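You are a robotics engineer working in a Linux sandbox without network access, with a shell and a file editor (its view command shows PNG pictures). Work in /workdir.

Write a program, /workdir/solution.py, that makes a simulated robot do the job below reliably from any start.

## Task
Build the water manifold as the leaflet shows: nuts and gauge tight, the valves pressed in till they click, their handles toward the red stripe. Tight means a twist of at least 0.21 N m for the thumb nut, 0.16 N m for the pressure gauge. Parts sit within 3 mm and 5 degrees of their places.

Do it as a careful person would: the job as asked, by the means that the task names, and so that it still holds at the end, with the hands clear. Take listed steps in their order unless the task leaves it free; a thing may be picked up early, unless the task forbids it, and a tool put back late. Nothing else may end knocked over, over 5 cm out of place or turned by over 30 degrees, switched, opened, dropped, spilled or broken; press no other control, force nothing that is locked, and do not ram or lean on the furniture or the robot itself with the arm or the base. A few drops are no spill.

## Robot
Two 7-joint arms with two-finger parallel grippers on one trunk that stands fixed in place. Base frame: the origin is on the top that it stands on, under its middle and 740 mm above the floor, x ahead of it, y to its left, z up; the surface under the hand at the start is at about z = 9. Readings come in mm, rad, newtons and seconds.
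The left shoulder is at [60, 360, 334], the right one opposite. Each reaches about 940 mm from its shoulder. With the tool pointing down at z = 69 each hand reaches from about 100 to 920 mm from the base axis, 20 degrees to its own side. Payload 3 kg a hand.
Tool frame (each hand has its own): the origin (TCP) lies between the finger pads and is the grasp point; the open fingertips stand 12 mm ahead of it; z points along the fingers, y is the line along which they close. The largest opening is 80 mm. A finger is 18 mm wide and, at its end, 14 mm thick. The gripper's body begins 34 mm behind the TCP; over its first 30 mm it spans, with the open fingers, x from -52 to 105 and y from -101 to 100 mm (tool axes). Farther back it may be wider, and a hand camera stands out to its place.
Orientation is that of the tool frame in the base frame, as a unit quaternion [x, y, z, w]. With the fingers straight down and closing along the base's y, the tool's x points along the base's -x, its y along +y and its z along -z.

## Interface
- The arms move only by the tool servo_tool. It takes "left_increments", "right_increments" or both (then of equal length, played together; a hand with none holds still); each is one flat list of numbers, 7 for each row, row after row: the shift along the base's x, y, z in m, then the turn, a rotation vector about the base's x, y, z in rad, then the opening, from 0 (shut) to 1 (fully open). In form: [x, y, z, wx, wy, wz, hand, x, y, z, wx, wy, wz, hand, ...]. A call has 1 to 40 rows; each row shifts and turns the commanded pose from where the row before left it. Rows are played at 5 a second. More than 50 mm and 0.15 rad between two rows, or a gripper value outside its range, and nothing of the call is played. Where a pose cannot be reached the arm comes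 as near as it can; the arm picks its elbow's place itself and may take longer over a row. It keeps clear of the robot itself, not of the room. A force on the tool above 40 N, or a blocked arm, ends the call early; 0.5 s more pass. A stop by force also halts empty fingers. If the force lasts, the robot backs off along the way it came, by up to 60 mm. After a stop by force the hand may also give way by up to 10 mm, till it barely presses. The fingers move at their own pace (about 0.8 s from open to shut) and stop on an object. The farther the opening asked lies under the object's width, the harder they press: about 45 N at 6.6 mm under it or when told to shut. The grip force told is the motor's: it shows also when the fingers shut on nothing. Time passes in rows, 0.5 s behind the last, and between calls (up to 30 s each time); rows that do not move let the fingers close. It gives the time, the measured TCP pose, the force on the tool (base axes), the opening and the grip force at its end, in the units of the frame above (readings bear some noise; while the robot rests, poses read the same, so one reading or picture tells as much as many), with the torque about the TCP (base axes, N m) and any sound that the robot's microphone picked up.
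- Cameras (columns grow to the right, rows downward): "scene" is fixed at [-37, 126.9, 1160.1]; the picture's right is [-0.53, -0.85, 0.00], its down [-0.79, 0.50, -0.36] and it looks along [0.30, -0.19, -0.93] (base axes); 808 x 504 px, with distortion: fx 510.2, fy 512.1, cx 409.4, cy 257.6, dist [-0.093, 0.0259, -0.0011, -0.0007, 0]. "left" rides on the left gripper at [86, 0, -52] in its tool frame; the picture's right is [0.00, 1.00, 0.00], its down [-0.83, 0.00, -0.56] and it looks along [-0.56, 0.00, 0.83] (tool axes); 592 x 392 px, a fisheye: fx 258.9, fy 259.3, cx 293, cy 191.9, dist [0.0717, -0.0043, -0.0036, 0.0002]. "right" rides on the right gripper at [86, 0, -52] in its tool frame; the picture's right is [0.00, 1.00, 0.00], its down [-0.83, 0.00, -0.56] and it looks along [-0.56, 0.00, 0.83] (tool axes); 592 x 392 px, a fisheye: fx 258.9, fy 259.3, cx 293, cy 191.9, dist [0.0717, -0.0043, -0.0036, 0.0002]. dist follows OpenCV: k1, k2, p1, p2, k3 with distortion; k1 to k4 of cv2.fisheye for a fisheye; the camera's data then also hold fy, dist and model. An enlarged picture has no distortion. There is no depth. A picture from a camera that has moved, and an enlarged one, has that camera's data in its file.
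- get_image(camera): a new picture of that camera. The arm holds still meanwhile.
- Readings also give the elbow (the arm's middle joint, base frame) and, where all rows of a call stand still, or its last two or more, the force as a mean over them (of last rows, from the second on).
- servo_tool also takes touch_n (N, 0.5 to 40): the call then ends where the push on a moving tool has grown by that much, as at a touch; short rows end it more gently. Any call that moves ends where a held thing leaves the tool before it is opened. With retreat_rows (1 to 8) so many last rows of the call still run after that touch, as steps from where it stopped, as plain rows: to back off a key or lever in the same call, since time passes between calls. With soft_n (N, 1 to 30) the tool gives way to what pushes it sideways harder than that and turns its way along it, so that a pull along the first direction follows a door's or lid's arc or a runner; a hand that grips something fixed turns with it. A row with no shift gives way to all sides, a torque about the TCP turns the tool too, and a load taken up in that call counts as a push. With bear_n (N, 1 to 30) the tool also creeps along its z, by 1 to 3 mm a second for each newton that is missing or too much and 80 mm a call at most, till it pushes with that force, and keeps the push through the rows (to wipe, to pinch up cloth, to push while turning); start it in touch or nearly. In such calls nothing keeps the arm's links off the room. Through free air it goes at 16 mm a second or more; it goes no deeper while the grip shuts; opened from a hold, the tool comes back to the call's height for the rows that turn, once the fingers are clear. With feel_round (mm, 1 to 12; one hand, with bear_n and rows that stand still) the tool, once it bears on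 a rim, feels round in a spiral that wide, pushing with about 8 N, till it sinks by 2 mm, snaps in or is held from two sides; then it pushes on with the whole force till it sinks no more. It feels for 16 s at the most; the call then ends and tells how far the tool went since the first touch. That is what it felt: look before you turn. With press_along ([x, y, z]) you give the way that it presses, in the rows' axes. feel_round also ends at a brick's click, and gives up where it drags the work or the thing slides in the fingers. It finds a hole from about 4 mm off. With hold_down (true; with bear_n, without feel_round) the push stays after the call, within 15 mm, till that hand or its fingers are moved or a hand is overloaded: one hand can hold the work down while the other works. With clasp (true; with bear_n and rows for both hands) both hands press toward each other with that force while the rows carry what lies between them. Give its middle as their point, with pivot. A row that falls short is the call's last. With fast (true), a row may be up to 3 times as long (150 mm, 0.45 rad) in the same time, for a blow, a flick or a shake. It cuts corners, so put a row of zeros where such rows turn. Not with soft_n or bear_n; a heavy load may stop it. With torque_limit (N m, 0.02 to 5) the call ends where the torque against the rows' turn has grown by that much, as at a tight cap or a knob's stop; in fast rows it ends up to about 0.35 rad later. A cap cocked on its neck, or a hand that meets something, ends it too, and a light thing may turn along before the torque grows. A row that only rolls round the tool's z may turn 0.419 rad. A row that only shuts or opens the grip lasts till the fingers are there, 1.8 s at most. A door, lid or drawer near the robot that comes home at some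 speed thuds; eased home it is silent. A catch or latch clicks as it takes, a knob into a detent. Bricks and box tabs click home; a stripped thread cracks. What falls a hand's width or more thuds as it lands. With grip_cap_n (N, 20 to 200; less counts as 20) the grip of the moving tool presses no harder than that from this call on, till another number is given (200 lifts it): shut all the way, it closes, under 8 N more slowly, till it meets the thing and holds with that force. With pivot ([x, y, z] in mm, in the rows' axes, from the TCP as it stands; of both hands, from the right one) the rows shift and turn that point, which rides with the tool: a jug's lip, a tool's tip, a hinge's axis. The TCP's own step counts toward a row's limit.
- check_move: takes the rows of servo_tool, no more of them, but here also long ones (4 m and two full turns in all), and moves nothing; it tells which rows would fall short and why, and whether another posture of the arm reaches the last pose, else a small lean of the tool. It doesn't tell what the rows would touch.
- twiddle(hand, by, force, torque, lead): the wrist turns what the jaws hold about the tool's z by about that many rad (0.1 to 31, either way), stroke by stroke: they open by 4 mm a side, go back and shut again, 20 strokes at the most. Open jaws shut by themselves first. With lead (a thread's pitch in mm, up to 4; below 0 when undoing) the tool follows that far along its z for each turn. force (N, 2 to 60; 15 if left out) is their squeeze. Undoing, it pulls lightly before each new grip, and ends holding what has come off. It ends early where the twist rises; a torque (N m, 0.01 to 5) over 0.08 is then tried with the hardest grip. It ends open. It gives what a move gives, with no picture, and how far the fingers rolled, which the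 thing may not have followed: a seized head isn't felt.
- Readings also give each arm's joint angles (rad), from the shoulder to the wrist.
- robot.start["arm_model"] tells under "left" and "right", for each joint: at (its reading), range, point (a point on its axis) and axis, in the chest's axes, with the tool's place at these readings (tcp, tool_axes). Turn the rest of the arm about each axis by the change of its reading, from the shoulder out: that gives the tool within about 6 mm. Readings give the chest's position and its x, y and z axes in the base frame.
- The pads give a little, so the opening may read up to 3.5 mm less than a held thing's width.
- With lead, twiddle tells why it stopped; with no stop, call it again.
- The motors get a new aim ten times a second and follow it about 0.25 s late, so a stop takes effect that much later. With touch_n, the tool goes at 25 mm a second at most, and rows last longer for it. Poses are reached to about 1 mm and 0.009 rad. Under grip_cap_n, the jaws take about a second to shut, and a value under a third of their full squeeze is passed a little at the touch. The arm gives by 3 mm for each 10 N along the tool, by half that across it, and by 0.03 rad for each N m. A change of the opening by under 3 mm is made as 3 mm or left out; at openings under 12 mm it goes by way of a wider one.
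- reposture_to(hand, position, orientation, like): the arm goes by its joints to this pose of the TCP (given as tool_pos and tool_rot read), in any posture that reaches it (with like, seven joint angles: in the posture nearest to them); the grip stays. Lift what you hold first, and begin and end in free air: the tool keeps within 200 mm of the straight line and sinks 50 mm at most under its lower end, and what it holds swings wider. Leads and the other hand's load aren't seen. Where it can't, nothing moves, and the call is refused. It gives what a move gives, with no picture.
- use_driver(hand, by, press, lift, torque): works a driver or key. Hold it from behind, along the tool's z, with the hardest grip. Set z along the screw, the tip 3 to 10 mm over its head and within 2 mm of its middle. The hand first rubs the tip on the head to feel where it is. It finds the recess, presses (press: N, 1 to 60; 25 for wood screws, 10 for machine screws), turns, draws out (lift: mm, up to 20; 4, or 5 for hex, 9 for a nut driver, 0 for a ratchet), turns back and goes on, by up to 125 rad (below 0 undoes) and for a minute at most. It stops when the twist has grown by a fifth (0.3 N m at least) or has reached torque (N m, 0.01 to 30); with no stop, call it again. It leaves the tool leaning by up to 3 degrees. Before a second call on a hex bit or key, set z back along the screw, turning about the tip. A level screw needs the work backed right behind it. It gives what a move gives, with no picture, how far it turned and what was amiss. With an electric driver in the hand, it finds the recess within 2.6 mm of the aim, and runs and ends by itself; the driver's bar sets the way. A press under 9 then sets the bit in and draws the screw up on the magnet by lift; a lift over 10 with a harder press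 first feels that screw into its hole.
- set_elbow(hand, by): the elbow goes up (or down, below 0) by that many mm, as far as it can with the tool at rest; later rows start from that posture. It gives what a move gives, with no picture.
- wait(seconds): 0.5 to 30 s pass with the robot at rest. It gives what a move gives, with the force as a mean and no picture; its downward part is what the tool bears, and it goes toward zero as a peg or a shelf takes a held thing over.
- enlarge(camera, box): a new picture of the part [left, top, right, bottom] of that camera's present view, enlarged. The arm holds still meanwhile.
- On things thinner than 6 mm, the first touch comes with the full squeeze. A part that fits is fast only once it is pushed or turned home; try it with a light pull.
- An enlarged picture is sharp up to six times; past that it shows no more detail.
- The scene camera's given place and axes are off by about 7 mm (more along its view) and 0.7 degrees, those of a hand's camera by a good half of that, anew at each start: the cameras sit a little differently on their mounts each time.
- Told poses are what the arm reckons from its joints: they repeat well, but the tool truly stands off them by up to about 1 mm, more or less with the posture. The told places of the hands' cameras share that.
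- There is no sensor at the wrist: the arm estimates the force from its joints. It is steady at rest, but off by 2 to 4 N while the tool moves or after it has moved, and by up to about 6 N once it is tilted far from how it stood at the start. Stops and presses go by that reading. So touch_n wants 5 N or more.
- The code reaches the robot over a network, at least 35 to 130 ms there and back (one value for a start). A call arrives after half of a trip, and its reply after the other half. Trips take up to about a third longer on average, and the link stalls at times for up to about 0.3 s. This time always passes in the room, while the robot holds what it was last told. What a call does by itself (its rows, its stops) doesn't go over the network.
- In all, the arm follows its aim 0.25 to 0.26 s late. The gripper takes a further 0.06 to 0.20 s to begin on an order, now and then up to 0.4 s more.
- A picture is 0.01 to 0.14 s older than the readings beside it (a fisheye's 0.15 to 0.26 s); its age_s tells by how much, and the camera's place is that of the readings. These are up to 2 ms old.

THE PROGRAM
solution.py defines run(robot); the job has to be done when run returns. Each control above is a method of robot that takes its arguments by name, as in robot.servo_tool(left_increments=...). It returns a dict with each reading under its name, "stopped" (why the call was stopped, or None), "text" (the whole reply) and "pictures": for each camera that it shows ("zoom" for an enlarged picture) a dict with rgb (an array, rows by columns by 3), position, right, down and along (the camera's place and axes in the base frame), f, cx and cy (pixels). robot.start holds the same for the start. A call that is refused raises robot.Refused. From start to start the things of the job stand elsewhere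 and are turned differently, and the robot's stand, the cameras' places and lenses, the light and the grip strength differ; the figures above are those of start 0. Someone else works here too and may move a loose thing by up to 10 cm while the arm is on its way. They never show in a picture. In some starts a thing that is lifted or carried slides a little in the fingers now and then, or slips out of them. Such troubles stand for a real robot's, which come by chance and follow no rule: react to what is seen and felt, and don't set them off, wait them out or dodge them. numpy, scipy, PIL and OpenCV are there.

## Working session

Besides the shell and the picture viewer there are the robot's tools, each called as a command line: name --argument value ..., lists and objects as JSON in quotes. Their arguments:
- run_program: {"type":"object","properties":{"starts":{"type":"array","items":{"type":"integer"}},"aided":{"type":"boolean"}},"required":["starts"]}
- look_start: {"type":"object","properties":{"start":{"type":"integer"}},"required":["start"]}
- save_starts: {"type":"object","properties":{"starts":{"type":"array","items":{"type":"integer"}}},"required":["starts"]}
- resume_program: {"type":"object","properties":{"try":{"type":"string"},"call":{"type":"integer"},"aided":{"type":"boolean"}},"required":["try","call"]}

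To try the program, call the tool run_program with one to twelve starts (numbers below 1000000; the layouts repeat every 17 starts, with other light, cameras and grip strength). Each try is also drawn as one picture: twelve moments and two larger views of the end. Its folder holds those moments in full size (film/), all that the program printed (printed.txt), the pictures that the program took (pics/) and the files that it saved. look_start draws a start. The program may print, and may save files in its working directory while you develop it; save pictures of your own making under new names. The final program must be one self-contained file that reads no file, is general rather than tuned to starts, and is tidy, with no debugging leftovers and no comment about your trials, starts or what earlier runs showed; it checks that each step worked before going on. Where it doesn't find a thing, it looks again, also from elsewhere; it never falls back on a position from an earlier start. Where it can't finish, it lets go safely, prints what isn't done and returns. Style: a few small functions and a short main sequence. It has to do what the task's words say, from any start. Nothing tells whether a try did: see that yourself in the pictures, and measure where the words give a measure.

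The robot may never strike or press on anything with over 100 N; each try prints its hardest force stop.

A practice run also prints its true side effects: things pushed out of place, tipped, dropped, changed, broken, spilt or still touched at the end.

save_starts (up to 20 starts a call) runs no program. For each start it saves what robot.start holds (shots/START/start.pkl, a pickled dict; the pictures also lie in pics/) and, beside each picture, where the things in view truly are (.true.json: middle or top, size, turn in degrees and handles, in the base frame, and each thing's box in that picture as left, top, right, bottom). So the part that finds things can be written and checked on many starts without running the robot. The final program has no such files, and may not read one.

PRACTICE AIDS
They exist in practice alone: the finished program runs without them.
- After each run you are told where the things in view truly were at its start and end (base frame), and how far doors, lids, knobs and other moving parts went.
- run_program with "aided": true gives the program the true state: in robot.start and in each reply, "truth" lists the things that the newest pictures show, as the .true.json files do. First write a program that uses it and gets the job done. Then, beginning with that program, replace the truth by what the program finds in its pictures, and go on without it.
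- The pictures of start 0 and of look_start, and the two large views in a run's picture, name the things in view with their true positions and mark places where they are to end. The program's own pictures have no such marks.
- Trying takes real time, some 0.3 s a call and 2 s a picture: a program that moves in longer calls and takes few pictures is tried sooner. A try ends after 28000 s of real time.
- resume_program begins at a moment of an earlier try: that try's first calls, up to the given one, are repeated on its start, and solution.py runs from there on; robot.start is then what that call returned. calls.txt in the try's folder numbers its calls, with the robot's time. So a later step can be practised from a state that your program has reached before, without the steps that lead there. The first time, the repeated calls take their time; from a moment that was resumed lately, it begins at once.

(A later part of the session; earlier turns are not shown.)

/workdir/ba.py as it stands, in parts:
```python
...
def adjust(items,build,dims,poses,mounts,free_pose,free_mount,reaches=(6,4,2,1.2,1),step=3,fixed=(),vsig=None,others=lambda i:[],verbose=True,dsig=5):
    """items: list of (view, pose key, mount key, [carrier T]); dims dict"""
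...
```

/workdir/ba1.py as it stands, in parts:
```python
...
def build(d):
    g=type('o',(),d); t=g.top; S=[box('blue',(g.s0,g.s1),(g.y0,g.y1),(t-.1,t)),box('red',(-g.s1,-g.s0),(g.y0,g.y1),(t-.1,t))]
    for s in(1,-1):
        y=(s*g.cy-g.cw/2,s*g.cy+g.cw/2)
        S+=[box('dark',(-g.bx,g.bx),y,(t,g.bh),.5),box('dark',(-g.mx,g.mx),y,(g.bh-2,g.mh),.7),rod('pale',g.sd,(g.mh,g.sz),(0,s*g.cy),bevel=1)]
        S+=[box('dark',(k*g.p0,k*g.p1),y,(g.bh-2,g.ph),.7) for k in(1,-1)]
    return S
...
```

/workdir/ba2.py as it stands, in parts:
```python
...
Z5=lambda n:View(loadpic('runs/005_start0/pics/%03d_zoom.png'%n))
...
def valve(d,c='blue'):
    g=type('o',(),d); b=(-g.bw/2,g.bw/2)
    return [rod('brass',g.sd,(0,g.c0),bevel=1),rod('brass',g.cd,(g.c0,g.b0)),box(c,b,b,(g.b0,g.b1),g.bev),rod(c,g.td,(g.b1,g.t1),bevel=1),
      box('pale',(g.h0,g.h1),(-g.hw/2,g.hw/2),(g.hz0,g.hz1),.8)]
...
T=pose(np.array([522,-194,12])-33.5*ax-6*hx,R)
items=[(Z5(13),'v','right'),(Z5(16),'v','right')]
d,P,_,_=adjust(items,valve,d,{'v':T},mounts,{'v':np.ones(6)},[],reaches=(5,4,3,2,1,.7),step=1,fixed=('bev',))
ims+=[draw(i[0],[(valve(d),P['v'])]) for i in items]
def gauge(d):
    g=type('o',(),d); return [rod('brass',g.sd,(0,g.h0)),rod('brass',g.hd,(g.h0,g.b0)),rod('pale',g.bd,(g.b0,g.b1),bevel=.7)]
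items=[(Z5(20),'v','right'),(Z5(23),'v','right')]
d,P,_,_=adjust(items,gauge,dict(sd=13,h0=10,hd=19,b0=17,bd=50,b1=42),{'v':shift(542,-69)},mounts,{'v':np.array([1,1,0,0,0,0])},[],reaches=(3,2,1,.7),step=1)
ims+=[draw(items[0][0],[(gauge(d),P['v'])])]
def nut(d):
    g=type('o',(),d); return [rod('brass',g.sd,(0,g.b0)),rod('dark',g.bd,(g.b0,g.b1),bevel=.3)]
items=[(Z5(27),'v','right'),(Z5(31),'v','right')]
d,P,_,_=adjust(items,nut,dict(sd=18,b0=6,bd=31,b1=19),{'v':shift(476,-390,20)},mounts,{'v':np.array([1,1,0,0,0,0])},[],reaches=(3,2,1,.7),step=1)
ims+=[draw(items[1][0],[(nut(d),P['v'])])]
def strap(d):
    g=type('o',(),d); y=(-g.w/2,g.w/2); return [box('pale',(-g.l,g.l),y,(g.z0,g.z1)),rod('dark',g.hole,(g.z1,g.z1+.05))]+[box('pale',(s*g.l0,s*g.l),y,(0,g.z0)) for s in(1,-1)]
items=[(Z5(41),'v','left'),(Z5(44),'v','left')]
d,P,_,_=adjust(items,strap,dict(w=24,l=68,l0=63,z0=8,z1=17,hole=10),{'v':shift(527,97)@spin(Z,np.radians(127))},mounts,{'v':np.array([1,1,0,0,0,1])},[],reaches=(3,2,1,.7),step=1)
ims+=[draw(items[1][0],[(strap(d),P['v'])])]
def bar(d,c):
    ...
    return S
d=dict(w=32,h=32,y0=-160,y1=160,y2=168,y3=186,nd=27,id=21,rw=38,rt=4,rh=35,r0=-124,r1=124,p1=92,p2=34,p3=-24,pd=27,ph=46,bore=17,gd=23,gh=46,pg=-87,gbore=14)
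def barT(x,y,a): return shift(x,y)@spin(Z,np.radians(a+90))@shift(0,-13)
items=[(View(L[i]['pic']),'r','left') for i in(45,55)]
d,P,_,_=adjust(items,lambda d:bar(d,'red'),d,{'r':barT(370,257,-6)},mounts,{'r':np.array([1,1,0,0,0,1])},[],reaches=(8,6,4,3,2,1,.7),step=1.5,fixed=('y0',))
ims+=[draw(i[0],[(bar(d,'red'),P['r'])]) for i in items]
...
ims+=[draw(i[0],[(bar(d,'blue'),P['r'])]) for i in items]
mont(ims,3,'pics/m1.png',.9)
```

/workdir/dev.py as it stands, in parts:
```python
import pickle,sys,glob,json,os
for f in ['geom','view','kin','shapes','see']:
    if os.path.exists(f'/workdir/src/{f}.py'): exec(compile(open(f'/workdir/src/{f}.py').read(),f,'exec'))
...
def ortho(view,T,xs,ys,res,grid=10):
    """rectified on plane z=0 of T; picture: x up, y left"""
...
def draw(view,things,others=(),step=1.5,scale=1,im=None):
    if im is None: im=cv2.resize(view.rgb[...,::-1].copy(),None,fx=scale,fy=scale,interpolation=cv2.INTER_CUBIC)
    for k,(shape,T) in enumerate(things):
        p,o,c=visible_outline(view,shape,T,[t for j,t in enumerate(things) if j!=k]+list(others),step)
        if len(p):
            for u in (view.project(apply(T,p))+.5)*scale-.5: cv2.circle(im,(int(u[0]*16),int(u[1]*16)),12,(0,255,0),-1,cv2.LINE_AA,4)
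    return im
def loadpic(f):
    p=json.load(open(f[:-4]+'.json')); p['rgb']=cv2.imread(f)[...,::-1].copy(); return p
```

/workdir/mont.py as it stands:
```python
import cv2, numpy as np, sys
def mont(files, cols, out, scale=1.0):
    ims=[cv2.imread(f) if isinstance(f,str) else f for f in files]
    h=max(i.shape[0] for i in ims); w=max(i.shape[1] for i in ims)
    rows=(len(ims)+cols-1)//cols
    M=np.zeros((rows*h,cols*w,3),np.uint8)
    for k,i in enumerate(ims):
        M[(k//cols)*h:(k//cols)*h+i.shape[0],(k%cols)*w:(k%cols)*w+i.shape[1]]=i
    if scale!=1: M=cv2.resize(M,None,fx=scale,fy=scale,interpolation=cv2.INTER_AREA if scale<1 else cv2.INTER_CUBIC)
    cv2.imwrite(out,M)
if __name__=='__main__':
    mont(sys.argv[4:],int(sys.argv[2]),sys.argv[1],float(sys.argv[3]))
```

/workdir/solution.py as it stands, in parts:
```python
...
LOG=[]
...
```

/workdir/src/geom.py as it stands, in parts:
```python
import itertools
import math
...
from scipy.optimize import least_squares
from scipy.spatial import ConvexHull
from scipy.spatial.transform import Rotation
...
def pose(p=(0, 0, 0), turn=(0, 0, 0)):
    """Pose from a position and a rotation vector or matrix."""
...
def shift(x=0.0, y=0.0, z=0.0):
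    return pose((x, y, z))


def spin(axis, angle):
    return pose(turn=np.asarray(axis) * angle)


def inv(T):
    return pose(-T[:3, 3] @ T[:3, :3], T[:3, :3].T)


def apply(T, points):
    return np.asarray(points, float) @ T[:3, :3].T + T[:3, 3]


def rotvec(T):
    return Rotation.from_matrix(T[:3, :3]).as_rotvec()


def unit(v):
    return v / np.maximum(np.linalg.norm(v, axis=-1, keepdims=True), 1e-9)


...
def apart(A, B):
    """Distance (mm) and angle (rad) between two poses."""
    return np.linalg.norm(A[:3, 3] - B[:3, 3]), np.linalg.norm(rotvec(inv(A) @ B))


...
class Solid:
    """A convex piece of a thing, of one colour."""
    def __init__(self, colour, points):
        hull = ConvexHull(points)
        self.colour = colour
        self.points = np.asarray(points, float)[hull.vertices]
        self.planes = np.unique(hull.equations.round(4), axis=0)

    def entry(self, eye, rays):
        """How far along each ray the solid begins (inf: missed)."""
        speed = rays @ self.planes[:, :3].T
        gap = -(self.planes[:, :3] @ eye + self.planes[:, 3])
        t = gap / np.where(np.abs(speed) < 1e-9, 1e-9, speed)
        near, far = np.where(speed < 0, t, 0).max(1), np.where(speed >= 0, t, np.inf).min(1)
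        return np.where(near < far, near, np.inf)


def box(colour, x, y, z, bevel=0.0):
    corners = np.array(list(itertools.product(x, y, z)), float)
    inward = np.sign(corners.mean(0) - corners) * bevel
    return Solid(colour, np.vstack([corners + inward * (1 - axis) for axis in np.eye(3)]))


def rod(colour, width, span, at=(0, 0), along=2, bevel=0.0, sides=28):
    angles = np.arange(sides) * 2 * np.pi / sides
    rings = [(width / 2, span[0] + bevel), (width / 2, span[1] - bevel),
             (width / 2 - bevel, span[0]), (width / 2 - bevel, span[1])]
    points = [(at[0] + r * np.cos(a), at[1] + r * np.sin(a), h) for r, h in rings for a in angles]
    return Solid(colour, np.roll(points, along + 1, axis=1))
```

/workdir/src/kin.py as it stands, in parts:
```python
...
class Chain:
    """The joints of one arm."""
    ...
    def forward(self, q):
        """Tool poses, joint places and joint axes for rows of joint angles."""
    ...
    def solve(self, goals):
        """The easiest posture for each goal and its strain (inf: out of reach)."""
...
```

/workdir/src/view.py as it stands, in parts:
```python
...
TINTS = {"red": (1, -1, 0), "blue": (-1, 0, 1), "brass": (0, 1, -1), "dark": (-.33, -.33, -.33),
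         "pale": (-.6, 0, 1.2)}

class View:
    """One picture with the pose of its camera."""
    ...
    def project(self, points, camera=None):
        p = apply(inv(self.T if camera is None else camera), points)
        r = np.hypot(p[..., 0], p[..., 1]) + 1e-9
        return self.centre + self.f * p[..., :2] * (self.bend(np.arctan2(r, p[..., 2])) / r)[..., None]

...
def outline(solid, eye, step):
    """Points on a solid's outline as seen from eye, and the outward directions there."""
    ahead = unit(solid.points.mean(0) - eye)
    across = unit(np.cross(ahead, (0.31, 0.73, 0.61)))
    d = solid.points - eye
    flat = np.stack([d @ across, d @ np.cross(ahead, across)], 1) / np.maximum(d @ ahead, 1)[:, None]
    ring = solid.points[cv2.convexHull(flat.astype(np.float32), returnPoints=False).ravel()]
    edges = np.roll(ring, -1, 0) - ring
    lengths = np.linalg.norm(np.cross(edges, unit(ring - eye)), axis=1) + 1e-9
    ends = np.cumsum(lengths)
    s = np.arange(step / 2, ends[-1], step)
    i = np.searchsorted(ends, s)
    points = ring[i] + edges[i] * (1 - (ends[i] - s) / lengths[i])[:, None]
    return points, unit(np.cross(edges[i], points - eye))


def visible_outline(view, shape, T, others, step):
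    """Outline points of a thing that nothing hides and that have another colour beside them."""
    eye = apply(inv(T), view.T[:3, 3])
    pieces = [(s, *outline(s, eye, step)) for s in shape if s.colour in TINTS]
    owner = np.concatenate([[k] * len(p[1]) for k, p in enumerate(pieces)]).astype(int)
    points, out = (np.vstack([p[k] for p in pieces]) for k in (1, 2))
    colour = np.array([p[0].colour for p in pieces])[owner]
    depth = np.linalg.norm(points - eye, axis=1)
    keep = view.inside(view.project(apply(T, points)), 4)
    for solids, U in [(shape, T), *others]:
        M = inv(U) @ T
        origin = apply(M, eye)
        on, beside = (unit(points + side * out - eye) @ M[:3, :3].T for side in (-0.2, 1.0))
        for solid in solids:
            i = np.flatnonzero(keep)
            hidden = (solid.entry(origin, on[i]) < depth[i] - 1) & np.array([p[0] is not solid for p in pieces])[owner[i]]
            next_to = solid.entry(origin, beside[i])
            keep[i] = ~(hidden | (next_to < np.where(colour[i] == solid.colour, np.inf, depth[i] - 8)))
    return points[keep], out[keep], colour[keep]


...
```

```bash
cd /workdir
cat > ba3.py <<'EOF'
exec(open('ba1.py').read().split('dims=dict')[0])
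L7=pickle.load(open('runs/007_start0/log.pkl','rb'))
dims,poses,mounts=pickle.load(open('ba1.pkl','rb'))
dims['sz']=80
for name,LL in(('7',L7),('6+7',L+L7)):
    items=[(View(e['pic']),'p',e['h']) for e in LL if e['tag']=='platez']
    print(name)
    d,p,m,vd=adjust(items,build,dims,poses,mounts,{'p':np.array([1,1,0,0,0,1])},mounts,reaches=(6,4,2,1.2,1),step=4,verbose=False)
    d,p,m,vd=adjust(items,build,d,p,m,{'p':np.array([1,1,0,0,0,1])},m,reaches=(1,),step=4)
d,p,m,vd=adjust(items,build,d,p,m,{'p':np.array([1,1,0,0,0,1])},m,reaches=(1.5,1),step=4,vsig=np.array([.3,.3,.3,.001,.001,.001]))
print(np.array(vd)[16:]*[1,1,1,1000,1000,1000])
pickle.dump((d,p,m),open('ba3.pkl','wb'))
EOF
python3 ba3.py
```

```text
7
1 med [0.11 0.1  0.09 0.05 0.08 0.08 0.09 0.19 0.05]
{'top': 17.89, 's0': 70.26, 's1': 91.87, 'y0': -19.75, 'y1': 109.78, 'cy': 134.92, 'cw': 23.47, 'bx': 70.05, 'bh': 26.5, 'mx': 29.04, 'mh': 43.49, 'sd': 8.32, 'sz': 78.51, 'p0': 60.94, 'p1': 69.8, 'ph': 43.43}
p [340.26 -89.93   0.  ] [ 0.    0.   -0.01]
left [ 0.55 -1.92  2.38] [0.36 0.11 0.37]
right [0.98 0.52 4.59] [-0.27 -0.31 -0.09]
6+7
1 med [0.15 0.07 0.1  0.13 0.11 0.13 0.1  0.2  0.07 0.06 0.08 0.08 0.09 0.06 0.06 0.13 0.25 0.06 0.17 0.06 0.15 0.05 0.12 0.34 0.06]
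{'top': 18.16, 's0': 70.21, 's1': 91.8, 'y0': -19.82, 'y1': 109.76, 'cy': 134.91, 'cw': 23.64, 'bx': 69.83, 'bh': 26.14, 'mx': 29.12, 'mh': 43.54, 'sd': 8.27, 'sz': 79.37, 'p0': 61.04, 'p1': 69.61, 'ph': 43.68}
p [340.15 -89.72   0.  ] [ 0.    0.   -0.04]
left [ 0.44 -2.04  2.25] [0.33 0.15 0.37]
right [1.08 1.22 4.61] [-0.17 -0.3  -0.04]
1.5 med [0.08 0.05 0.05 0.06 0.06 0.06 0.04 0.05 0.05 0.04 0.04 0.04 0.07 0.06 0.05 0.05 0.1  0.06 0.15 0.05 0.09 0.08 0.13 0.12 0.05]
1 med [0.06 0.04 0.05 0.04 0.05 0.06 0.04 0.04 0.05 0.04 0.04 0.04 0.07 0.06 0.05 0.05 0.09 0.05 0.09 0.05 0.06 0.06 0.11 0.09 0.05]
{'top': 18.13, 's0': 70.23, 's1': 91.84, 'y0': -19.83, 'y1': 109.82, 'cy': 134.92, 'cw': 23.59, 'bx': 69.83, 'bh': 26.25, 'mx': 29.07, 'mh': 43.63, 'sd': 8.28, 'sz': 79.13, 'p0': 61.05, 'p1': 69.62, 'ph': 43.71}
p [340.14 -89.81   0.  ] [ 0.    0.   -0.02]
left [ 0.59 -1.94  2.23] [0.35 0.11 0.35]
right [0.94 1.08 4.54] [-0.19 -0.28 -0.06]
[[-0.07 -0.19  0.09  0.26 -0.17  0.02]
 [ 0.02  0.02  0.01  0.    0.2  -0.09]
 [-0.05 -0.1  -0.04  0.4  -0.13 -0.06]
 [-0.07 -0.02  0.05  0.12 -0.29  0.03]
 [-0.15 -0.05  0.19  0.33 -0.46 -0.08]
 [ 0.02 -0.01 -0.03  0.06  0.11 -0.05]
 [-0.13  0.04  0.05  0.05 -0.21 -0.21]
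 [ 0.19 -0.06  0.04  0.26  0.28  0.09]
 [ 0.01 -0.02 -0.04  0.07  0.16  0.12]]
```

```bash
cd /workdir; python3 - <<'EOF'
s=open('ba2.py').read()
s=s.replace("'ba1.pkl'","'ba3.pkl'").replace("ims=[]","ims=[]\nL7=pickle.load(open('runs/007_start0/log.pkl','rb'))\nN=lambda t,k='v':[(View(e['pic']),k,e['h']) for e in L7 if e['tag']==t]")
s=s.replace("(Z5(16),'v','right')]","(Z5(16),'v','right')]+N('valve')").replace("(Z5(23),'v','right')]","(Z5(23),'v','right')]+N('gauge')").replace("(Z5(31),'v','right')]","(Z5(31),'v','right')]+N('nut')").replace("(Z5(44),'v','left')]","(Z5(44),'v','left')]+N('strap')").replace("for i in(45,55)]","for i in(45,55)]+N('bar','r')")
s=s.replace("ims+=[draw(i[0],[(valve(d),P['v'])]) for i in items]","ims+=[draw(i[0],[(valve(d),P['v'])]) for i in items[3:5]]")
s=s.replace("for i in items]\nd,P","for i in items[3:4]]\nd,P").replace("for i in items]\nmont","for i in items[2:7:2]]\nmont")
s=s.replace("draw(items[0][0],[(gauge","draw(items[3][0],[(gauge").replace("draw(items[1][0],[(nut","draw(items[3][0],[(nut").replace("draw(items[1][0],[(strap","draw(items[4][0],[(strap")
s=s.replace("w=32,h=32","w=30,h=30").replace("r0=-124,r1=124,p1=92,p2=34,p3=-24","r0=-121,r1=121,p1=92,p2=35,p3=-22").replace("pg=-87","pg=-85").replace("rh=35","rh=32").replace(",fixed=('y0',)",",fixed=('y0',),others=lambda i:[]")
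s=s.replace("'pics/m1.png',.9","'pics/m1.png',.8")
open('ba4.py','w').write(s)
EOF
python3 ba4.py | grep -v '^[2-8] med\|^1 med'
```

```text
0.7 med [0.07 0.12 0.05 0.04 0.12 0.09 0.1 ]
{'sd': 15.29, 'c0': 14.68, 'cd': 24.51, 'b0': 19.09, 'bw': 23.45, 'b1': 50.44, 'td': 21.95, 't1': 66.89, 'h0': 17.01, 'h1': 23.92, 'hw': 10.62, 'hz0': 19.96, 'hz1': 54.63, 'bev': 1.2}
v [ 551.5  -176.74   13.06] [ 78.43 -54.69 -53.57]
0.7 med [0.11 0.08 0.1  0.3 ]
{'sd': 10.92, 'h0': 9.99, 'hd': 19.0, 'b0': 19.47, 'bd': 49.75, 'b1': 41.75}
v [542.18 -68.84   0.  ] [0. 0. 0.]
0.7 med [0.18 0.18 0.27 0.2 ]
{'sd': 16.71, 'b0': 7.23, 'bd': 31.27, 'b1': 18.91}
v [ 475.56 -389.99   20.  ] [0. 0. 0.]
0.7 med [0.12 0.03 0.15 0.11 0.04 0.19]
{'w': 24.13, 'l': 67.78, 'l0': 61.62, 'z0': 8.67, 'z1': 16.76, 'hole': 9.38}
v [527.11  96.79   0.  ] [  0.     0.   127.08]
0.7 med [0.13 0.11 0.14 0.05 0.32 0.06 0.21 0.28 0.16 0.09 0.14 0.21 0.43 0.17]
{'w': 29.13, 'h': 29.43, 'y0': -160.0, 'y1': 159.75, 'y2': 167.18, 'y3': 185.34, 'nd': 26.3, 'id': 20.53, 'rw': 36.79, 'rt': 6.28, 'rh': 30.57, 'r0': -118.92, 'r1': 118.35, 'p1': 91.82, 'p2': 35.85, 'p3': -20.22, 'pd': 28.66, 'ph': 44.47, 'bore': 15.89, 'gd': 23.0, 'gh': 46.0, 'pg': -85.0, 'gbore': 14.0}
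r [382.64 256.24   0.  ] [ 0.    0.   83.58]
0.7 med [0.15 0.27 0.19 0.17 0.21 0.34 0.41 0.17 0.08 0.11 0.23 0.12 0.18 0.15]
{'w': 29.15, 'h': 29.77, 'y0': -160.0, 'y1': 159.15, 'y2': 167.66, 'y3': 184.75, 'nd': 26.15, 'id': 20.56, 'rw': 36.93, 'rt': 6.17, 'rh': 30.96, 'r0': -119.01, 'r1': 118.18, 'p1': 91.42, 'p2': 35.5, 'p3': -20.49, 'pd': 27.85, 'ph': 44.63, 'bore': 15.88, 'gd': 24.58, 'gh': 45.28, 'pg': -83.48, 'gbore': 12.16}
r [217.12 159.88   0.  ] [ 0.    0.   82.97]
```

View /workdir/pics/m1.png

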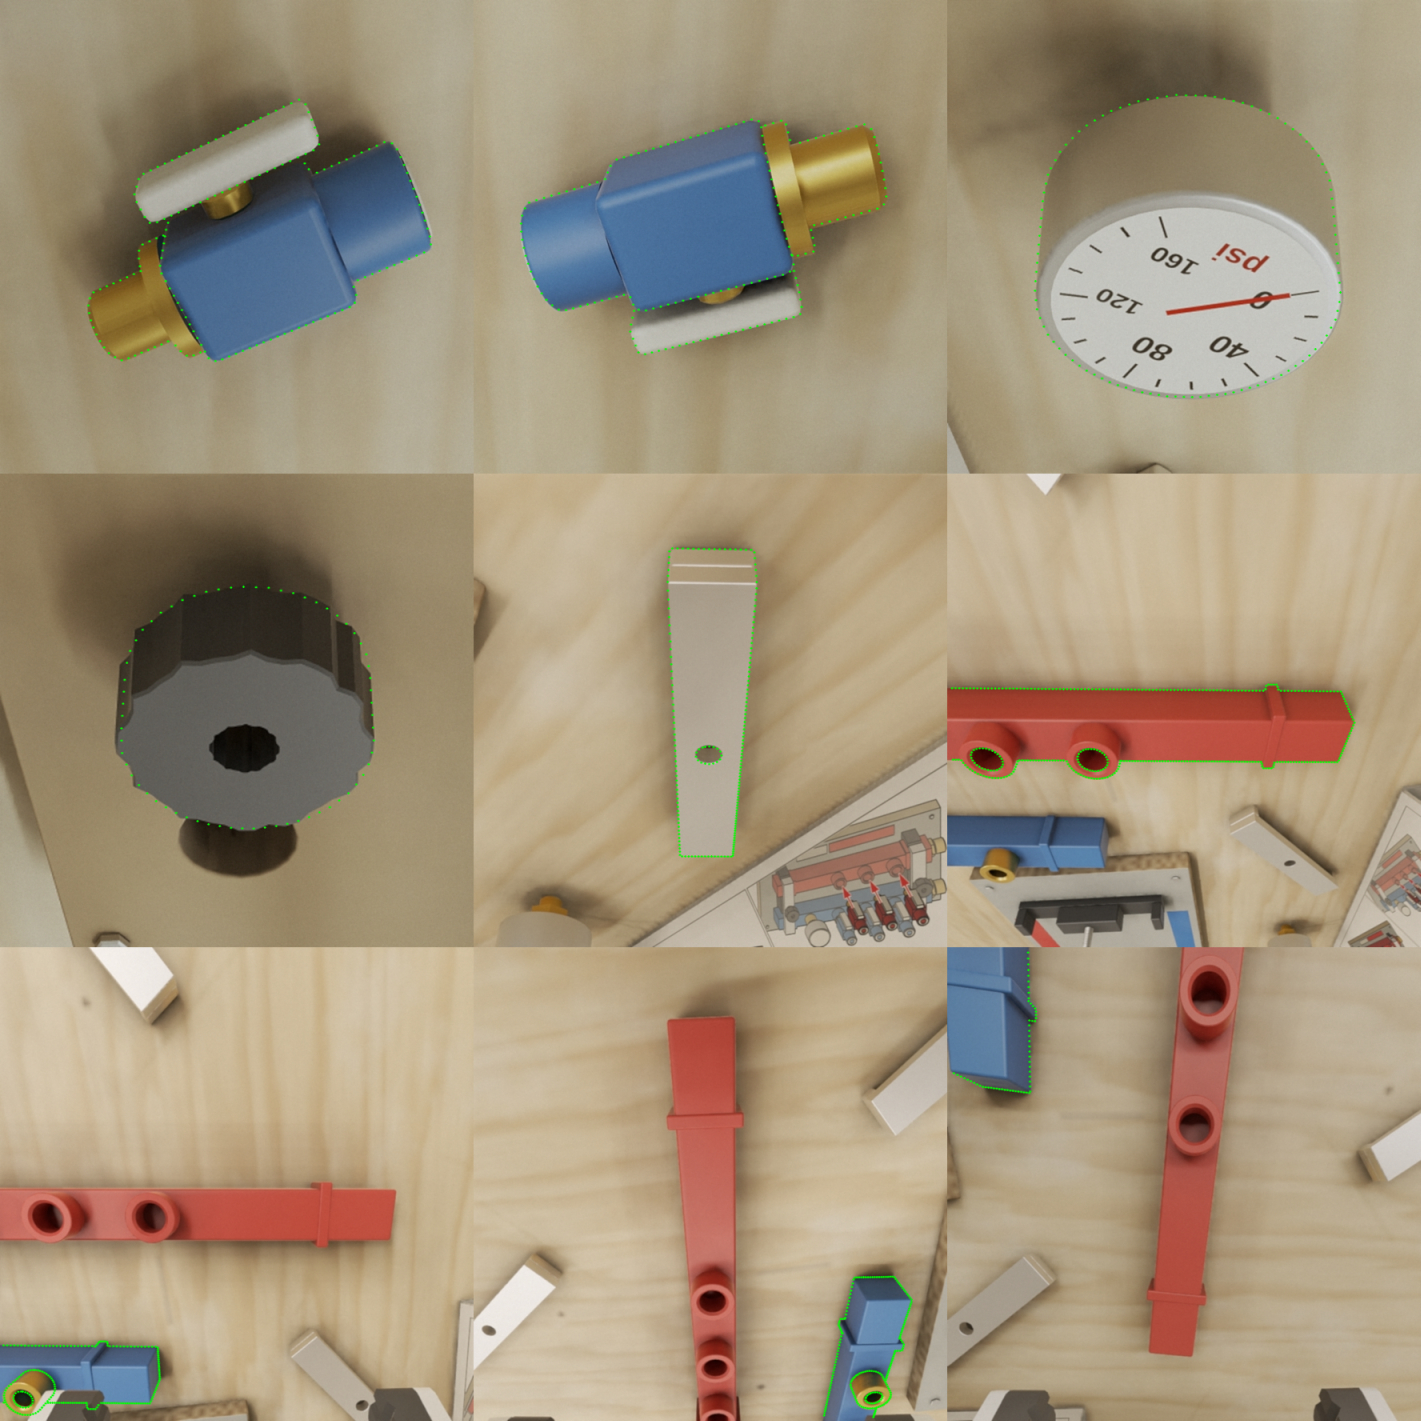

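```bash
cd /workdir
python3 - <<'EOF'
exec(open('dev.py').read())
ims=[]
for s in (5,9,14,13):
    p=loadpic(f'shots/{s}/pics/000_scene.png'); t=json.load(open(f'shots/{s}/pics/000_scene.true.json'))['things'][-1]
    v=View(p); k=p['dist']
    def proj(P,camera=None,v=v,k=k):
        q=apply(inv(v.T),P); q=q[...,:2]/q[...,2:]; r2=(q**2).sum(-1,keepdims=True); return v.centre+v.f*q*(1+k[0]*r2+k[1]*r2**2)
    v.project=proj
    print(s,t['centre'])
    ims.append(ortho(v,shift(0,0,0),(-200,1000),(t['centre'][1]-1000,t['centre'][1]+1000),2.5,100))
mont(ims,2,'pics/m1.png')
EOF
```

```text
5 [698.0, -263.0, 133.0]
9 [689.0, 304.0, 133.0]
14 [701.0, -68.0, 133.0]
13 [635.0, 57.0, 133.0]
```

View /workdir/pics/m1.png

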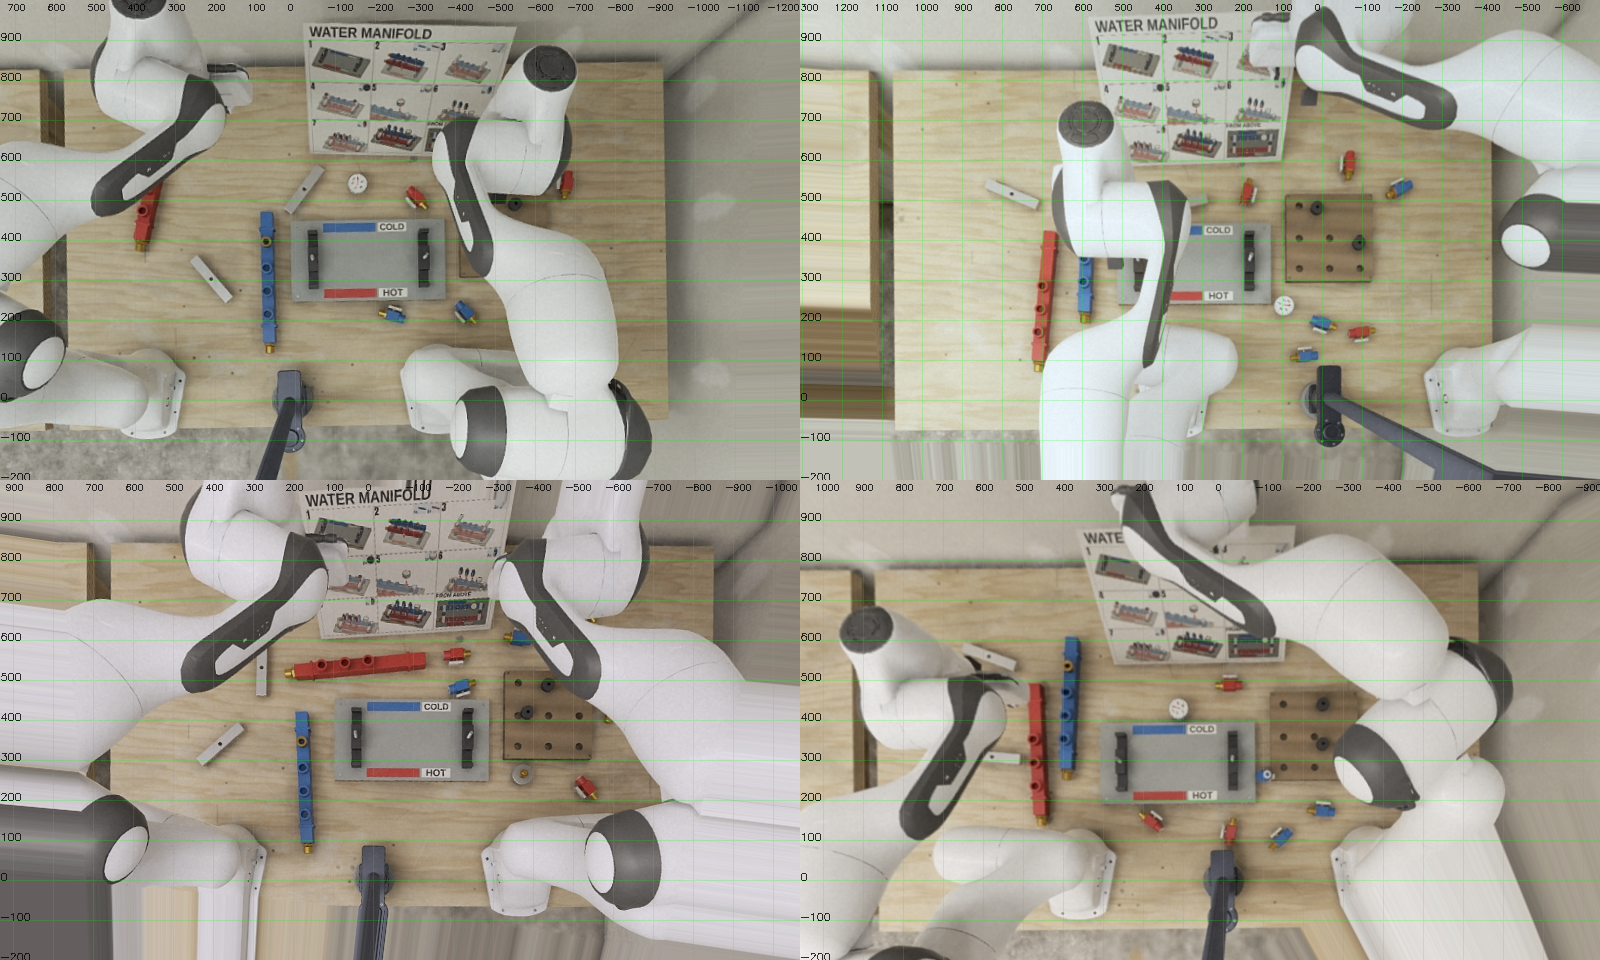

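```bash
cd /workdir
cat > src/shapes.py <<'EOF'


def gaps(shape, poses, things, far=60.0):
    """The room (mm, at most far) between a shape at each of its poses and the things."""
    poses = np.asarray(poses).reshape(-1, 4, 4)
    room = np.full(len(poses), float(far))
    for solids, T in things:
        M = inv(T) @ poses
        for a in shape:
            centres = M[:, :3, :3] @ a.centre + M[:, :3, 3]
            for b in solids:
                near = b.height(centres).max(-1) - a.radius < room
                if near.any():
                    R, t = M[near, :3, :3], M[near, None, :3, 3]
                    split = np.maximum(b.height(a.points @ R.swapaxes(1, 2) + t).min(1).max(1),
                                       a.height((b.points - t) @ R).min(1).max(1))
                    room[near] = np.minimum(room[near], split)
    return room


@functools.cache
def hand_shape(gap):
    """Fingers, body, camera and wrist in the tool frame."""
    profile = [(9, 0, 12), (9, 14, 12), (9, 14, -2), (11, 0, -34), (11, 27, -34)]
    fingers = [Solid(None, [(sx * x, sy * (gap / 2 + y), z) for x, y, z in profile for sx in (1, -1)])
               for sy in (1, -1)]
    return fingers + [box(None, (-52, 34), (-102, 102), (-105, -34), 5), box(None, (20, 120), (-20, 20), (-105, -34), 3),
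                      rod(None, 100, (-160, -100), sides=8)]


def bar_shape(colour):
    shape = [box(colour, (-14.6, 14.6), (-160, 159.5), (0.2, 29.7), 0.6),
             rod("brass", 26.2, (159.5, 167.5), (15, 0), 1), rod("brass", 20.6, (167.5, 185.2), (15, 0), 1, 0.7)]
    shape += [box(colour, (-18.5, 18.5), (y - 3, y + 3), (0.2, 30.8), 0.4) for y in (-118.7, 118.7)]
    for y in PORTS:
        shape += [rod(colour, 28, (29.7, 45), (0, y), bevel=0.5), rod("bore", 15.9, (44.9, 45.05), (0, y))]
    if colour == "blue":
        shape += [rod("brass", 24.6, (29.7, 45.3), (0, GAUGE_PORT), bevel=0.5),
                  rod("bore", 12.2, (45.2, 45.35), (0, GAUGE_PORT))]
    return shape


def valve_shape(colour):
    return [rod("brass", 15.3, (0, 14.7), bevel=1), rod("brass", 24.5, (14.7, 19)),
            box(colour, (-11.7, 11.7), (-11.7, 11.7), (19, 50.5), 1.2), rod(colour, 22, (50.5, 66.8), bevel=1),
            box("pale", (17.3, 23.8), (-5.3, 5.3), (20, 54.6), 0.8)]


def plate_shape():
    """x runs from the red stripe to the blue one, y toward the inlets."""
    shape = [box("grey", (-103, 103), (-190, 190), (0, 18)),
             box("blue", (70.2, 91.8), (-19.8, 109.8), (18, 18.1)), box("red", (-91.8, -70.2), (-19.8, 109.8), (18, 18.1))]
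    for y in STUDS:
        span = (y - 11.8, y + 11.8)
        shape += [box("dark", x, span, (18, top), 0.6) for x, top in
                  [((-69.8, 69.8), 26.2), ((-29.1, 29.1), 43.7), ((61, 69.7), 43.7), ((-69.7, -61), 43.7)]]
        shape.append(rod("pale", 8.2, (43.7, 79.5), (0, y), bevel=1))
    return shape


STUDS, PORTS, GAUGE_PORT = (135.0, -135.0), (91.8, 35.8, -20.2), -83.3
PLATE = plate_shape()
STRAP = [box("pale", (-67.8, 67.8), (-12, 12), (8.8, 16.9)), rod("bore", 9.4, (16.8, 16.95)),
         box("pale", (61.8, 67.8), (-12, 12), (0, 8.8)), box("pale", (-67.8, -61.8), (-12, 12), (0, 8.8))]
NUT = [rod("brass", 17, (0, 7)), rod("dark", 31.3, (7, 18.9), bevel=0.3)]
GAUGE = [rod("brass", 11.5, (0, 10)), rod("brass", 19, (10, 19.5)), rod("pale", 49.8, (19.5, 41.8), bevel=0.7)]
BLOCK = [box("brown", (-108, 108), (-108, 108), (0, 20))]
LEAFLET = [Solid("pale", [(x, y, z) for x, z in [(0, 0), (134, 265), (193, 0)] for y in (-210, 210)])]
TABLE = [box("wood", (-2000, 2000), (-2000, 2000), (-100, 0))]
WALLS = [box(None, (480, 900), (-2000, 2000), (0, 1500)), box(None, (-1000, 900), (-1200, -760), (0, 1500))]
POLE = [rod(None, 104, (0, 60), sides=12), box(None, (-120, 72), (-36, 36), (60, 122)),
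        box(None, (-200, 25), (-45, 45), (122, 1200))]
FOOT = [rod(None, 160, (0, 60), sides=12), box(None, (-155, 0), (-95, 95), (0, 140)), rod(None, 124, (60, 400), sides=12)]
EOF
python3 - <<'EOF'
s=open('/workdir/src/geom.py').read()
s=s.replace("import itertools","import functools\nimport itertools")
s=s.replace('''        self.planes = np.unique(hull.equations.round(4), axis=0)
''','''        self.planes = np.unique(hull.equations.round(4), axis=0)
        self.centre = self.points.mean(0)
        self.radius = np.linalg.norm(self.points - self.centre, axis=1).max()

    def height(self, points):
        """How far the points stand over each face."""
        return points @ self.planes[:, :3].T + self.planes[:, 3]
''').replace("gap = -(self.planes[:, :3] @ eye + self.planes[:, 3])\n        t = gap /","t = -self.height(eye) /")
open('/workdir/src/geom.py','w').write(s)
s=open('/workdir/src/view.py').read()
s=s.replace('''"pale": (-.6, 0, 1.2)}''','''"bore": (-.33, -.33, -.33), "brown": (-.33, -.33, -.33), "pale": (-.6, 0, 1.2)}''')
s=s.replace("np.where(colour[i] == solid.colour, np.inf, depth[i] - 8)","np.where((colour[i] == solid.colour) | (solid.colour is None), np.inf, depth[i] - 8)")
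s=s.replace("ahead = unit(solid.points.mean(0) - eye)","ahead = unit(solid.centre - eye)")
s=s.replace('''            i = np.flatnonzero(keep)
''','''            towards = solid.centre - origin
            i = np.flatnonzero(keep & (np.linalg.norm(np.cross(on, towards), axis=1) < solid.radius + 5))
            if not len(i):
                continue
''')
open('/workdir/src/view.py','w').write(s)
s=open('/workdir/src/kin.py').read()
s+='''
    def links(self, q):
        """Centres of balls that enclose the arm from the shoulder to the wrist."""
        T, points, _ = self.forward(q)
        shoulder, elbow, wrist = points[:, 1], points[:, 3], points[:, 5]
        return np.stack([shoulder + (elbow - shoulder) * k for k in (.3, .65, 1)]
                        + [elbow + (wrist - elbow) * k for k in (.25, .5, .75, 1)]
                        + [T[:, :3, 3] - k * T[:, :3, 2] for k in (170, 240)], 1)
'''
open('/workdir/src/kin.py','w').write(s)
EOF
cat > src/arm.py <<'EOF'


# ---------------------------------------------------------------- the arms

LINK_RADIUS = 68
BALL = [Solid(None, LINK_RADIUS * 1.12 * unit(np.array(list(itertools.product((-1, 0, 1), repeat=3)))))]


class Trouble(Exception):
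    """A step did not work."""


class Arm:
    """One arm with its gripper and its camera."""

    def __init__(self, robot, readings, name):
        self.robot, self.readings, self.name = robot, readings, name
        chest = pose(readings["chest position"], np.array(readings["chest axes"]).T)
        self.chain = Chain(readings["arm_model"][name], chest)
        self.foot = (FOOT, shift(*self.chain.point[0, :2]))
        self.lens = View(readings["pictures"][name])
        self.camera = inv(self.T) @ self.lens.told
        self.mount = np.eye(4)
        self.opening = self.gap
        self.load = None

    def read(self, what):
        return np.array(self.readings[f"{self.name}_{what}"], float)

    @property
    def T(self):
        return pose(self.read("tool_pos"), Rotation.from_quat(self.read("tool_rot")).as_matrix())

    @property
    def q(self):
        return self.read("joint angles")

    @property
    def gap(self):
        return float(self.read("finger_gap"))

    def shape(self):
        """The hand and what it holds, in the tool frame."""
        held = [Solid(None, apply(self.load.grasp_inverse, s.points)) for s in self.load.kind.shape] if self.load else []
        return hand_shape(round(self.gap)) + held

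    def body(self):
        """The whole arm as things."""
        return [(self.shape(), self.T)] + [(BALL, pose(p)) for p in self.chain.links(self.q[None])[0]]

    def call(self, control, **arguments):
        try:
            reply = getattr(self.robot, control)(**arguments)
        except self.robot.Refused as refusal:
            raise Trouble(f"{control} was refused: {refusal}") from None
        self.readings.update(reply)
        return reply

    def play(self, step, turn, count, **guards):
        row = [*np.divide(step, 1000), *turn, min(self.opening / 80, 1)]
        return self.call("servo_tool", **{f"{self.name}_increments": [float(v) for v in row] * count}, **guards)

    def rest(self, seconds=0.5):
        return self.call("wait", seconds=seconds)

    def grip(self, opening):
        self.opening = opening
        return self.play((0, 0, 0), (0, 0, 0), 3)

    def slide(self, goal, pace=5.0, **guards):
        """Move the tool straight to a pose, pace mm a row; the reply tells of a stop."""
        step, turn = (goal - self.T)[:3, 3], rotvec(goal @ inv(self.T))
        count = int(min(40, max(np.linalg.norm(step) / pace, np.linalg.norm(turn) * 100 / pace) + 1))
        return self.play(step / count, turn / count, count, **guards)

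    def swing(self, goal, q):
        """Move by the joints to a pose, in the posture q."""
        reply = self.call("reposture_to", hand=self.name, position=goal[:3, 3].tolist(), like=q.tolist(),
                          orientation=Rotation.from_matrix(goal[:3, :3]).as_quat().tolist())
        if reply["stopped"] or apart(self.T, goal)[0] > 8:
            raise Trouble(f"the {self.name} arm stopped on its way: {reply['stopped']}")

    def look(self, points=None):
        """A picture from the hand, enlarged on the points if some are given."""
        self.rest()
        if points is None:
            view = View(self.call("get_image", camera=self.name)["pictures"][self.name], self.mount)
        else:
            pixels = self.lens.project(points, self.T @ self.camera @ self.mount)
            size = np.array(self.lens.rgb.shape[1::-1])
            middle = np.clip((pixels.min(0) + pixels.max(0)) / 2, 30, size - 30)
            half = np.clip(np.ptp(pixels, axis=0) / 2 + 8, 40, 170)
            frame = np.concatenate([np.maximum(middle - half, 0), np.minimum(middle + half, size)])
            view = View(self.call("enlarge", camera=self.name, box=[int(v) for v in frame])["pictures"]["zoom"], self.mount)
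        view.tool = view.told @ inv(self.camera)
        view.hand = (hand_shape(round(self.gap))[:3], view.tool)
        return view
EOF
cat > src/move.py <<'EOF'


# ---------------------------------------------------------------- free moves

DOWN = spin(Y, np.pi)


class Cell:
    """The arms and what is known of the room."""

    def __init__(self, robot):
        readings = dict(robot.start)
        self.arms = [Arm(robot, readings, name) for name in ("left", "right")]
        self.fixtures = [(TABLE, np.eye(4)), (POLE, np.eye(4))]
        self.unseen = [([box(None, (100, 900), (-900, 1100), (0, 130)), box(None, (560, 900), (-900, 1100), (0, 255))],
                        np.eye(4))]
        self.parts = []
        self.plate = None

    def other(self, arm):
        return self.arms[arm is self.arms[0]]

    def things(self, without=None):
        """All that stands still."""
        held = [arm.load for arm in self.arms]
        return (self.fixtures + [arm.foot for arm in self.arms]
                + [(p.kind.shape, p.T) for p in self.parts if p is not without and p not in held])

    def room(self, arm, q, shape=None, with_other=False, without=None):
        """How much room the hand, its load and the links have in each posture."""
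        things = self.things(without) + self.unseen + (self.other(arm).body() if with_other else [])
        links, room = arm.chain.links(q), gaps(shape or arm.shape(), arm.chain.forward(q)[0], things)
        for solids, T in things:
            for solid in solids if solids is not arm.foot[0] or T is not arm.foot[1] else []:
                room = np.minimum(room, solid.height(apply(inv(T), links)).max(2).min(1) - LINK_RADIUS)
        return room


def leg_is_free(cell, arm, a, b, ends):
    """Whether the straight way in joint space has room; ends are the postures that may have less, with theirs."""
    q = np.linspace(a, b, int(np.abs(b - a).max() / 0.04) + 3)
    places = arm.chain.forward(q)[0][:, :3, 3]
    need = np.min([np.minimum(30, room - 3 + 60 * np.abs(q - end).max(1)) for end, room in ends], 0)
    return (places[:, 2].min() > min(places[0, 2], places[-1, 2]) - 35
            and np.linalg.norm(places - np.linspace(places[0], places[-1], len(q)), axis=1).max() < 170
            and (cell.room(arm, q, with_other=True) > need).all())


def find_way(cell, arm, goal):
    """Postures that lead from the arm's own to the goal posture."""
    ends = np.array([arm.q, goal])
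    tight = list(zip(ends, cell.room(arm, ends, with_other=True)))
    if leg_is_free(cell, arm, *ends, tight):
        return [goal]
    rng = np.random.default_rng(0)
    mixed = ends[0] + rng.uniform(-0.1, 1.1, (300, 1)).clip(0, 1) * (ends[1] - ends[0])
    mixed += rng.normal(size=(300, 7)) * rng.uniform(0.05, 0.5, (300, 1)) - [0, .15, 0, .1, 0, 0, 0]
    mixed = mixed.clip(arm.chain.low + 0.1, arm.chain.high - 0.1)
    nodes = np.vstack([ends, mixed[cell.room(arm, mixed, with_other=True) > 40][:100]])
    lengths = np.linalg.norm((nodes[:, None] - nodes) * [2, 2, 2, 2, 1, 1, .5], axis=2) + 0.5
    lengths[0, 1], checked = np.inf, set()
    for _ in range(150):
        total, before = dijkstra(lengths, indices=0, return_predecessors=True)
        if np.isinf(total[1]):
            break
        way = [1]
        while way[0]:
            way.insert(0, before[way[0]])
        for leg in itertools.pairwise(way):
            if leg not in checked and not leg_is_free(cell, arm, *nodes[list(leg)], tight):
                lengths[leg] = np.inf
                break
            checked.add(leg)
        else:
            return list(nodes[way[1:]])
    return None


def park(cell, arm, clear_of):
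    """Fold an arm up, away from the given points."""
    headings = np.radians(np.arange(-100, 101, 20))
    q = np.array([[a, lean, 0, 2.4, 0, 0.75 - lean, arm.q[6]] for a in headings for lean in (-0.5, -0.9)])
    q[:, 6] = q[:, 6].clip(-2.5, 1)
    tools = arm.chain.forward(q)[0]
    own = np.hstack([arm.chain.links(q), tools[:, None, :3, 3]])
    distance = np.linalg.norm(own[:, :, None] - clear_of, axis=3).min((1, 2))
    cost = np.abs(q - arm.q).sum(1) * 15 - np.minimum(distance, 400) + 1e4 * (cell.room(arm, q, with_other=True) < 40)
    for k in np.argsort(cost)[:4]:
        if way := find_way(cell, arm, q[k]):
            for posture in way:
                arm.swing(arm.chain.forward(posture[None])[0][0], posture)
            return


def travel(cell, arm, goal, q, beside_other=False):
    """Bring the tool to a pose through free air; the other arm makes way unless they are to meet."""
    other = cell.other(arm)
    swept = np.linspace(arm.q, q, 6)[1:]
    wanted = np.vstack([*arm.chain.links(swept), arm.chain.forward(swept)[0][:, :3, 3], apply(goal, [0, 0, 80])])
    taken = np.vstack([other.chain.links(other.q[None])[0], other.T[:3, 3]])
    if not beside_other and np.linalg.norm(wanted[:, None] - taken, axis=2).min() < 270:
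        park(cell, other, wanted)
    way = find_way(cell, arm, q)
    if way is None:
        raise Trouble(f"the {arm.name} arm has no free way")
    for posture in way[:-1]:
        arm.swing(arm.chain.forward(posture[None])[0][0], posture)
    arm.swing(goal, q)


def viewpoints(cell, arm, target, distance, leans):
    """Tool poses and postures that look at a point, the direction of each look, and its cost."""
    sight = apply(arm.camera, [0, -0.12 * distance, distance])
    tools = np.array([pose(target) @ spin(Z, yaw) @ spin(Y, 0.48 - lean) @ DOWN @ pose(-sight)
                      for lean in leans for yaw in np.radians(np.arange(0, 360, 30))])
    q, strain = arm.chain.solve(tools)
    eyes = (tools @ arm.camera)[:, :3, 3]
    cost = strain + 0.3 * np.abs(q - arm.q).max(1) + np.where(cell.room(arm, q) < 25, np.inf, 0)
    return tools, q, unit(eyes - target), cost


def go_look(cell, arms, target, distance, leans=(0.0, 0.3), extra=lambda tools, ways: 0):
    """Bring the best placed of the arms to where its camera looks at a point."""
    options = []
    for arm in arms:
        tools, q, ways, cost = viewpoints(cell, arm, np.array(target, float), distance, leans)
        options += zip(cost + extra(tools, ways), itertools.repeat(arm), tools, q)
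    for cost, arm, tool, q in sorted(options, key=lambda option: option[0])[:4]:
        if cost < 30:
            with contextlib.suppress(Trouble):
                travel(cell, arm, tool, q)
                return arm
    raise Trouble("no camera can be brought there")
EOF
sed -i 's/^import functools/import contextlib\nimport functools/; s/^from scipy.spatial import ConvexHull/from scipy.sparse.csgraph import dijkstra\nfrom scipy.spatial import ConvexHull/' src/geom.py
sed -i "s/\['geom','view','kin','shapes','see'\]/['geom','shapes','view','see','kin','arm','move','find','plan','work','main']/" dev.py
cat > build.sh <<'EOF'
#!/bin/bash
# usage: build.sh [extra dev files]
cd /workdir
for f in geom shapes view see kin arm move find plan work main; do [ -f src/$f.py ] && cat src/$f.py; done > solution.py
for f in "$@"; do cat $f >> solution.py; done
python3 -c "import ast;ast.parse(open('/workdir/solution.py').read())"
EOF
chmod +x build.sh
cat > t1.py <<'EOF'
import pickle,time
def run(robot):
    cell=Cell(robot); LOG=[]; truth={}
    def snap(arm,tag,pts=None):
        v=arm.look(pts); LOG.append(dict(tag=tag,h=arm.name,pic=list(arm.readings['pictures'].values())[0],tool=v.tool,gap=arm.gap))
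    t0=time.time()
    for arm,y in zip(cell.arms,(170,-170)):
        go_look(cell,[arm],(340,y,0),400,(0.1,)); snap(arm,'first')
    T=robot.start['truth']; ly=[t for t in T if 'leaflet' in t['name']][0]['centre'][1]
    for dx,dy in ((-110,-450),(170,-450),(170,-150),(-110,-150),(-110,150),(170,150),(170,450),(-110,450)):
        try:
            arm=go_look(cell,cell.arms,(330+dx,ly+dy,0),380,(0.0,0.3,0.55),lambda t,w:6*(1-w[:,2])*3); snap(arm,'survey')
        except Trouble as e: print(dx,dy,e)
    print('time',cell.arms[0].readings['time_s'],time.time()-t0)
    pickle.dump((LOG,cell.arms[0].readings['truth']),open('log.pkl','wb'))
EOF
./build.sh t1.py
```

```text
(no output)
```

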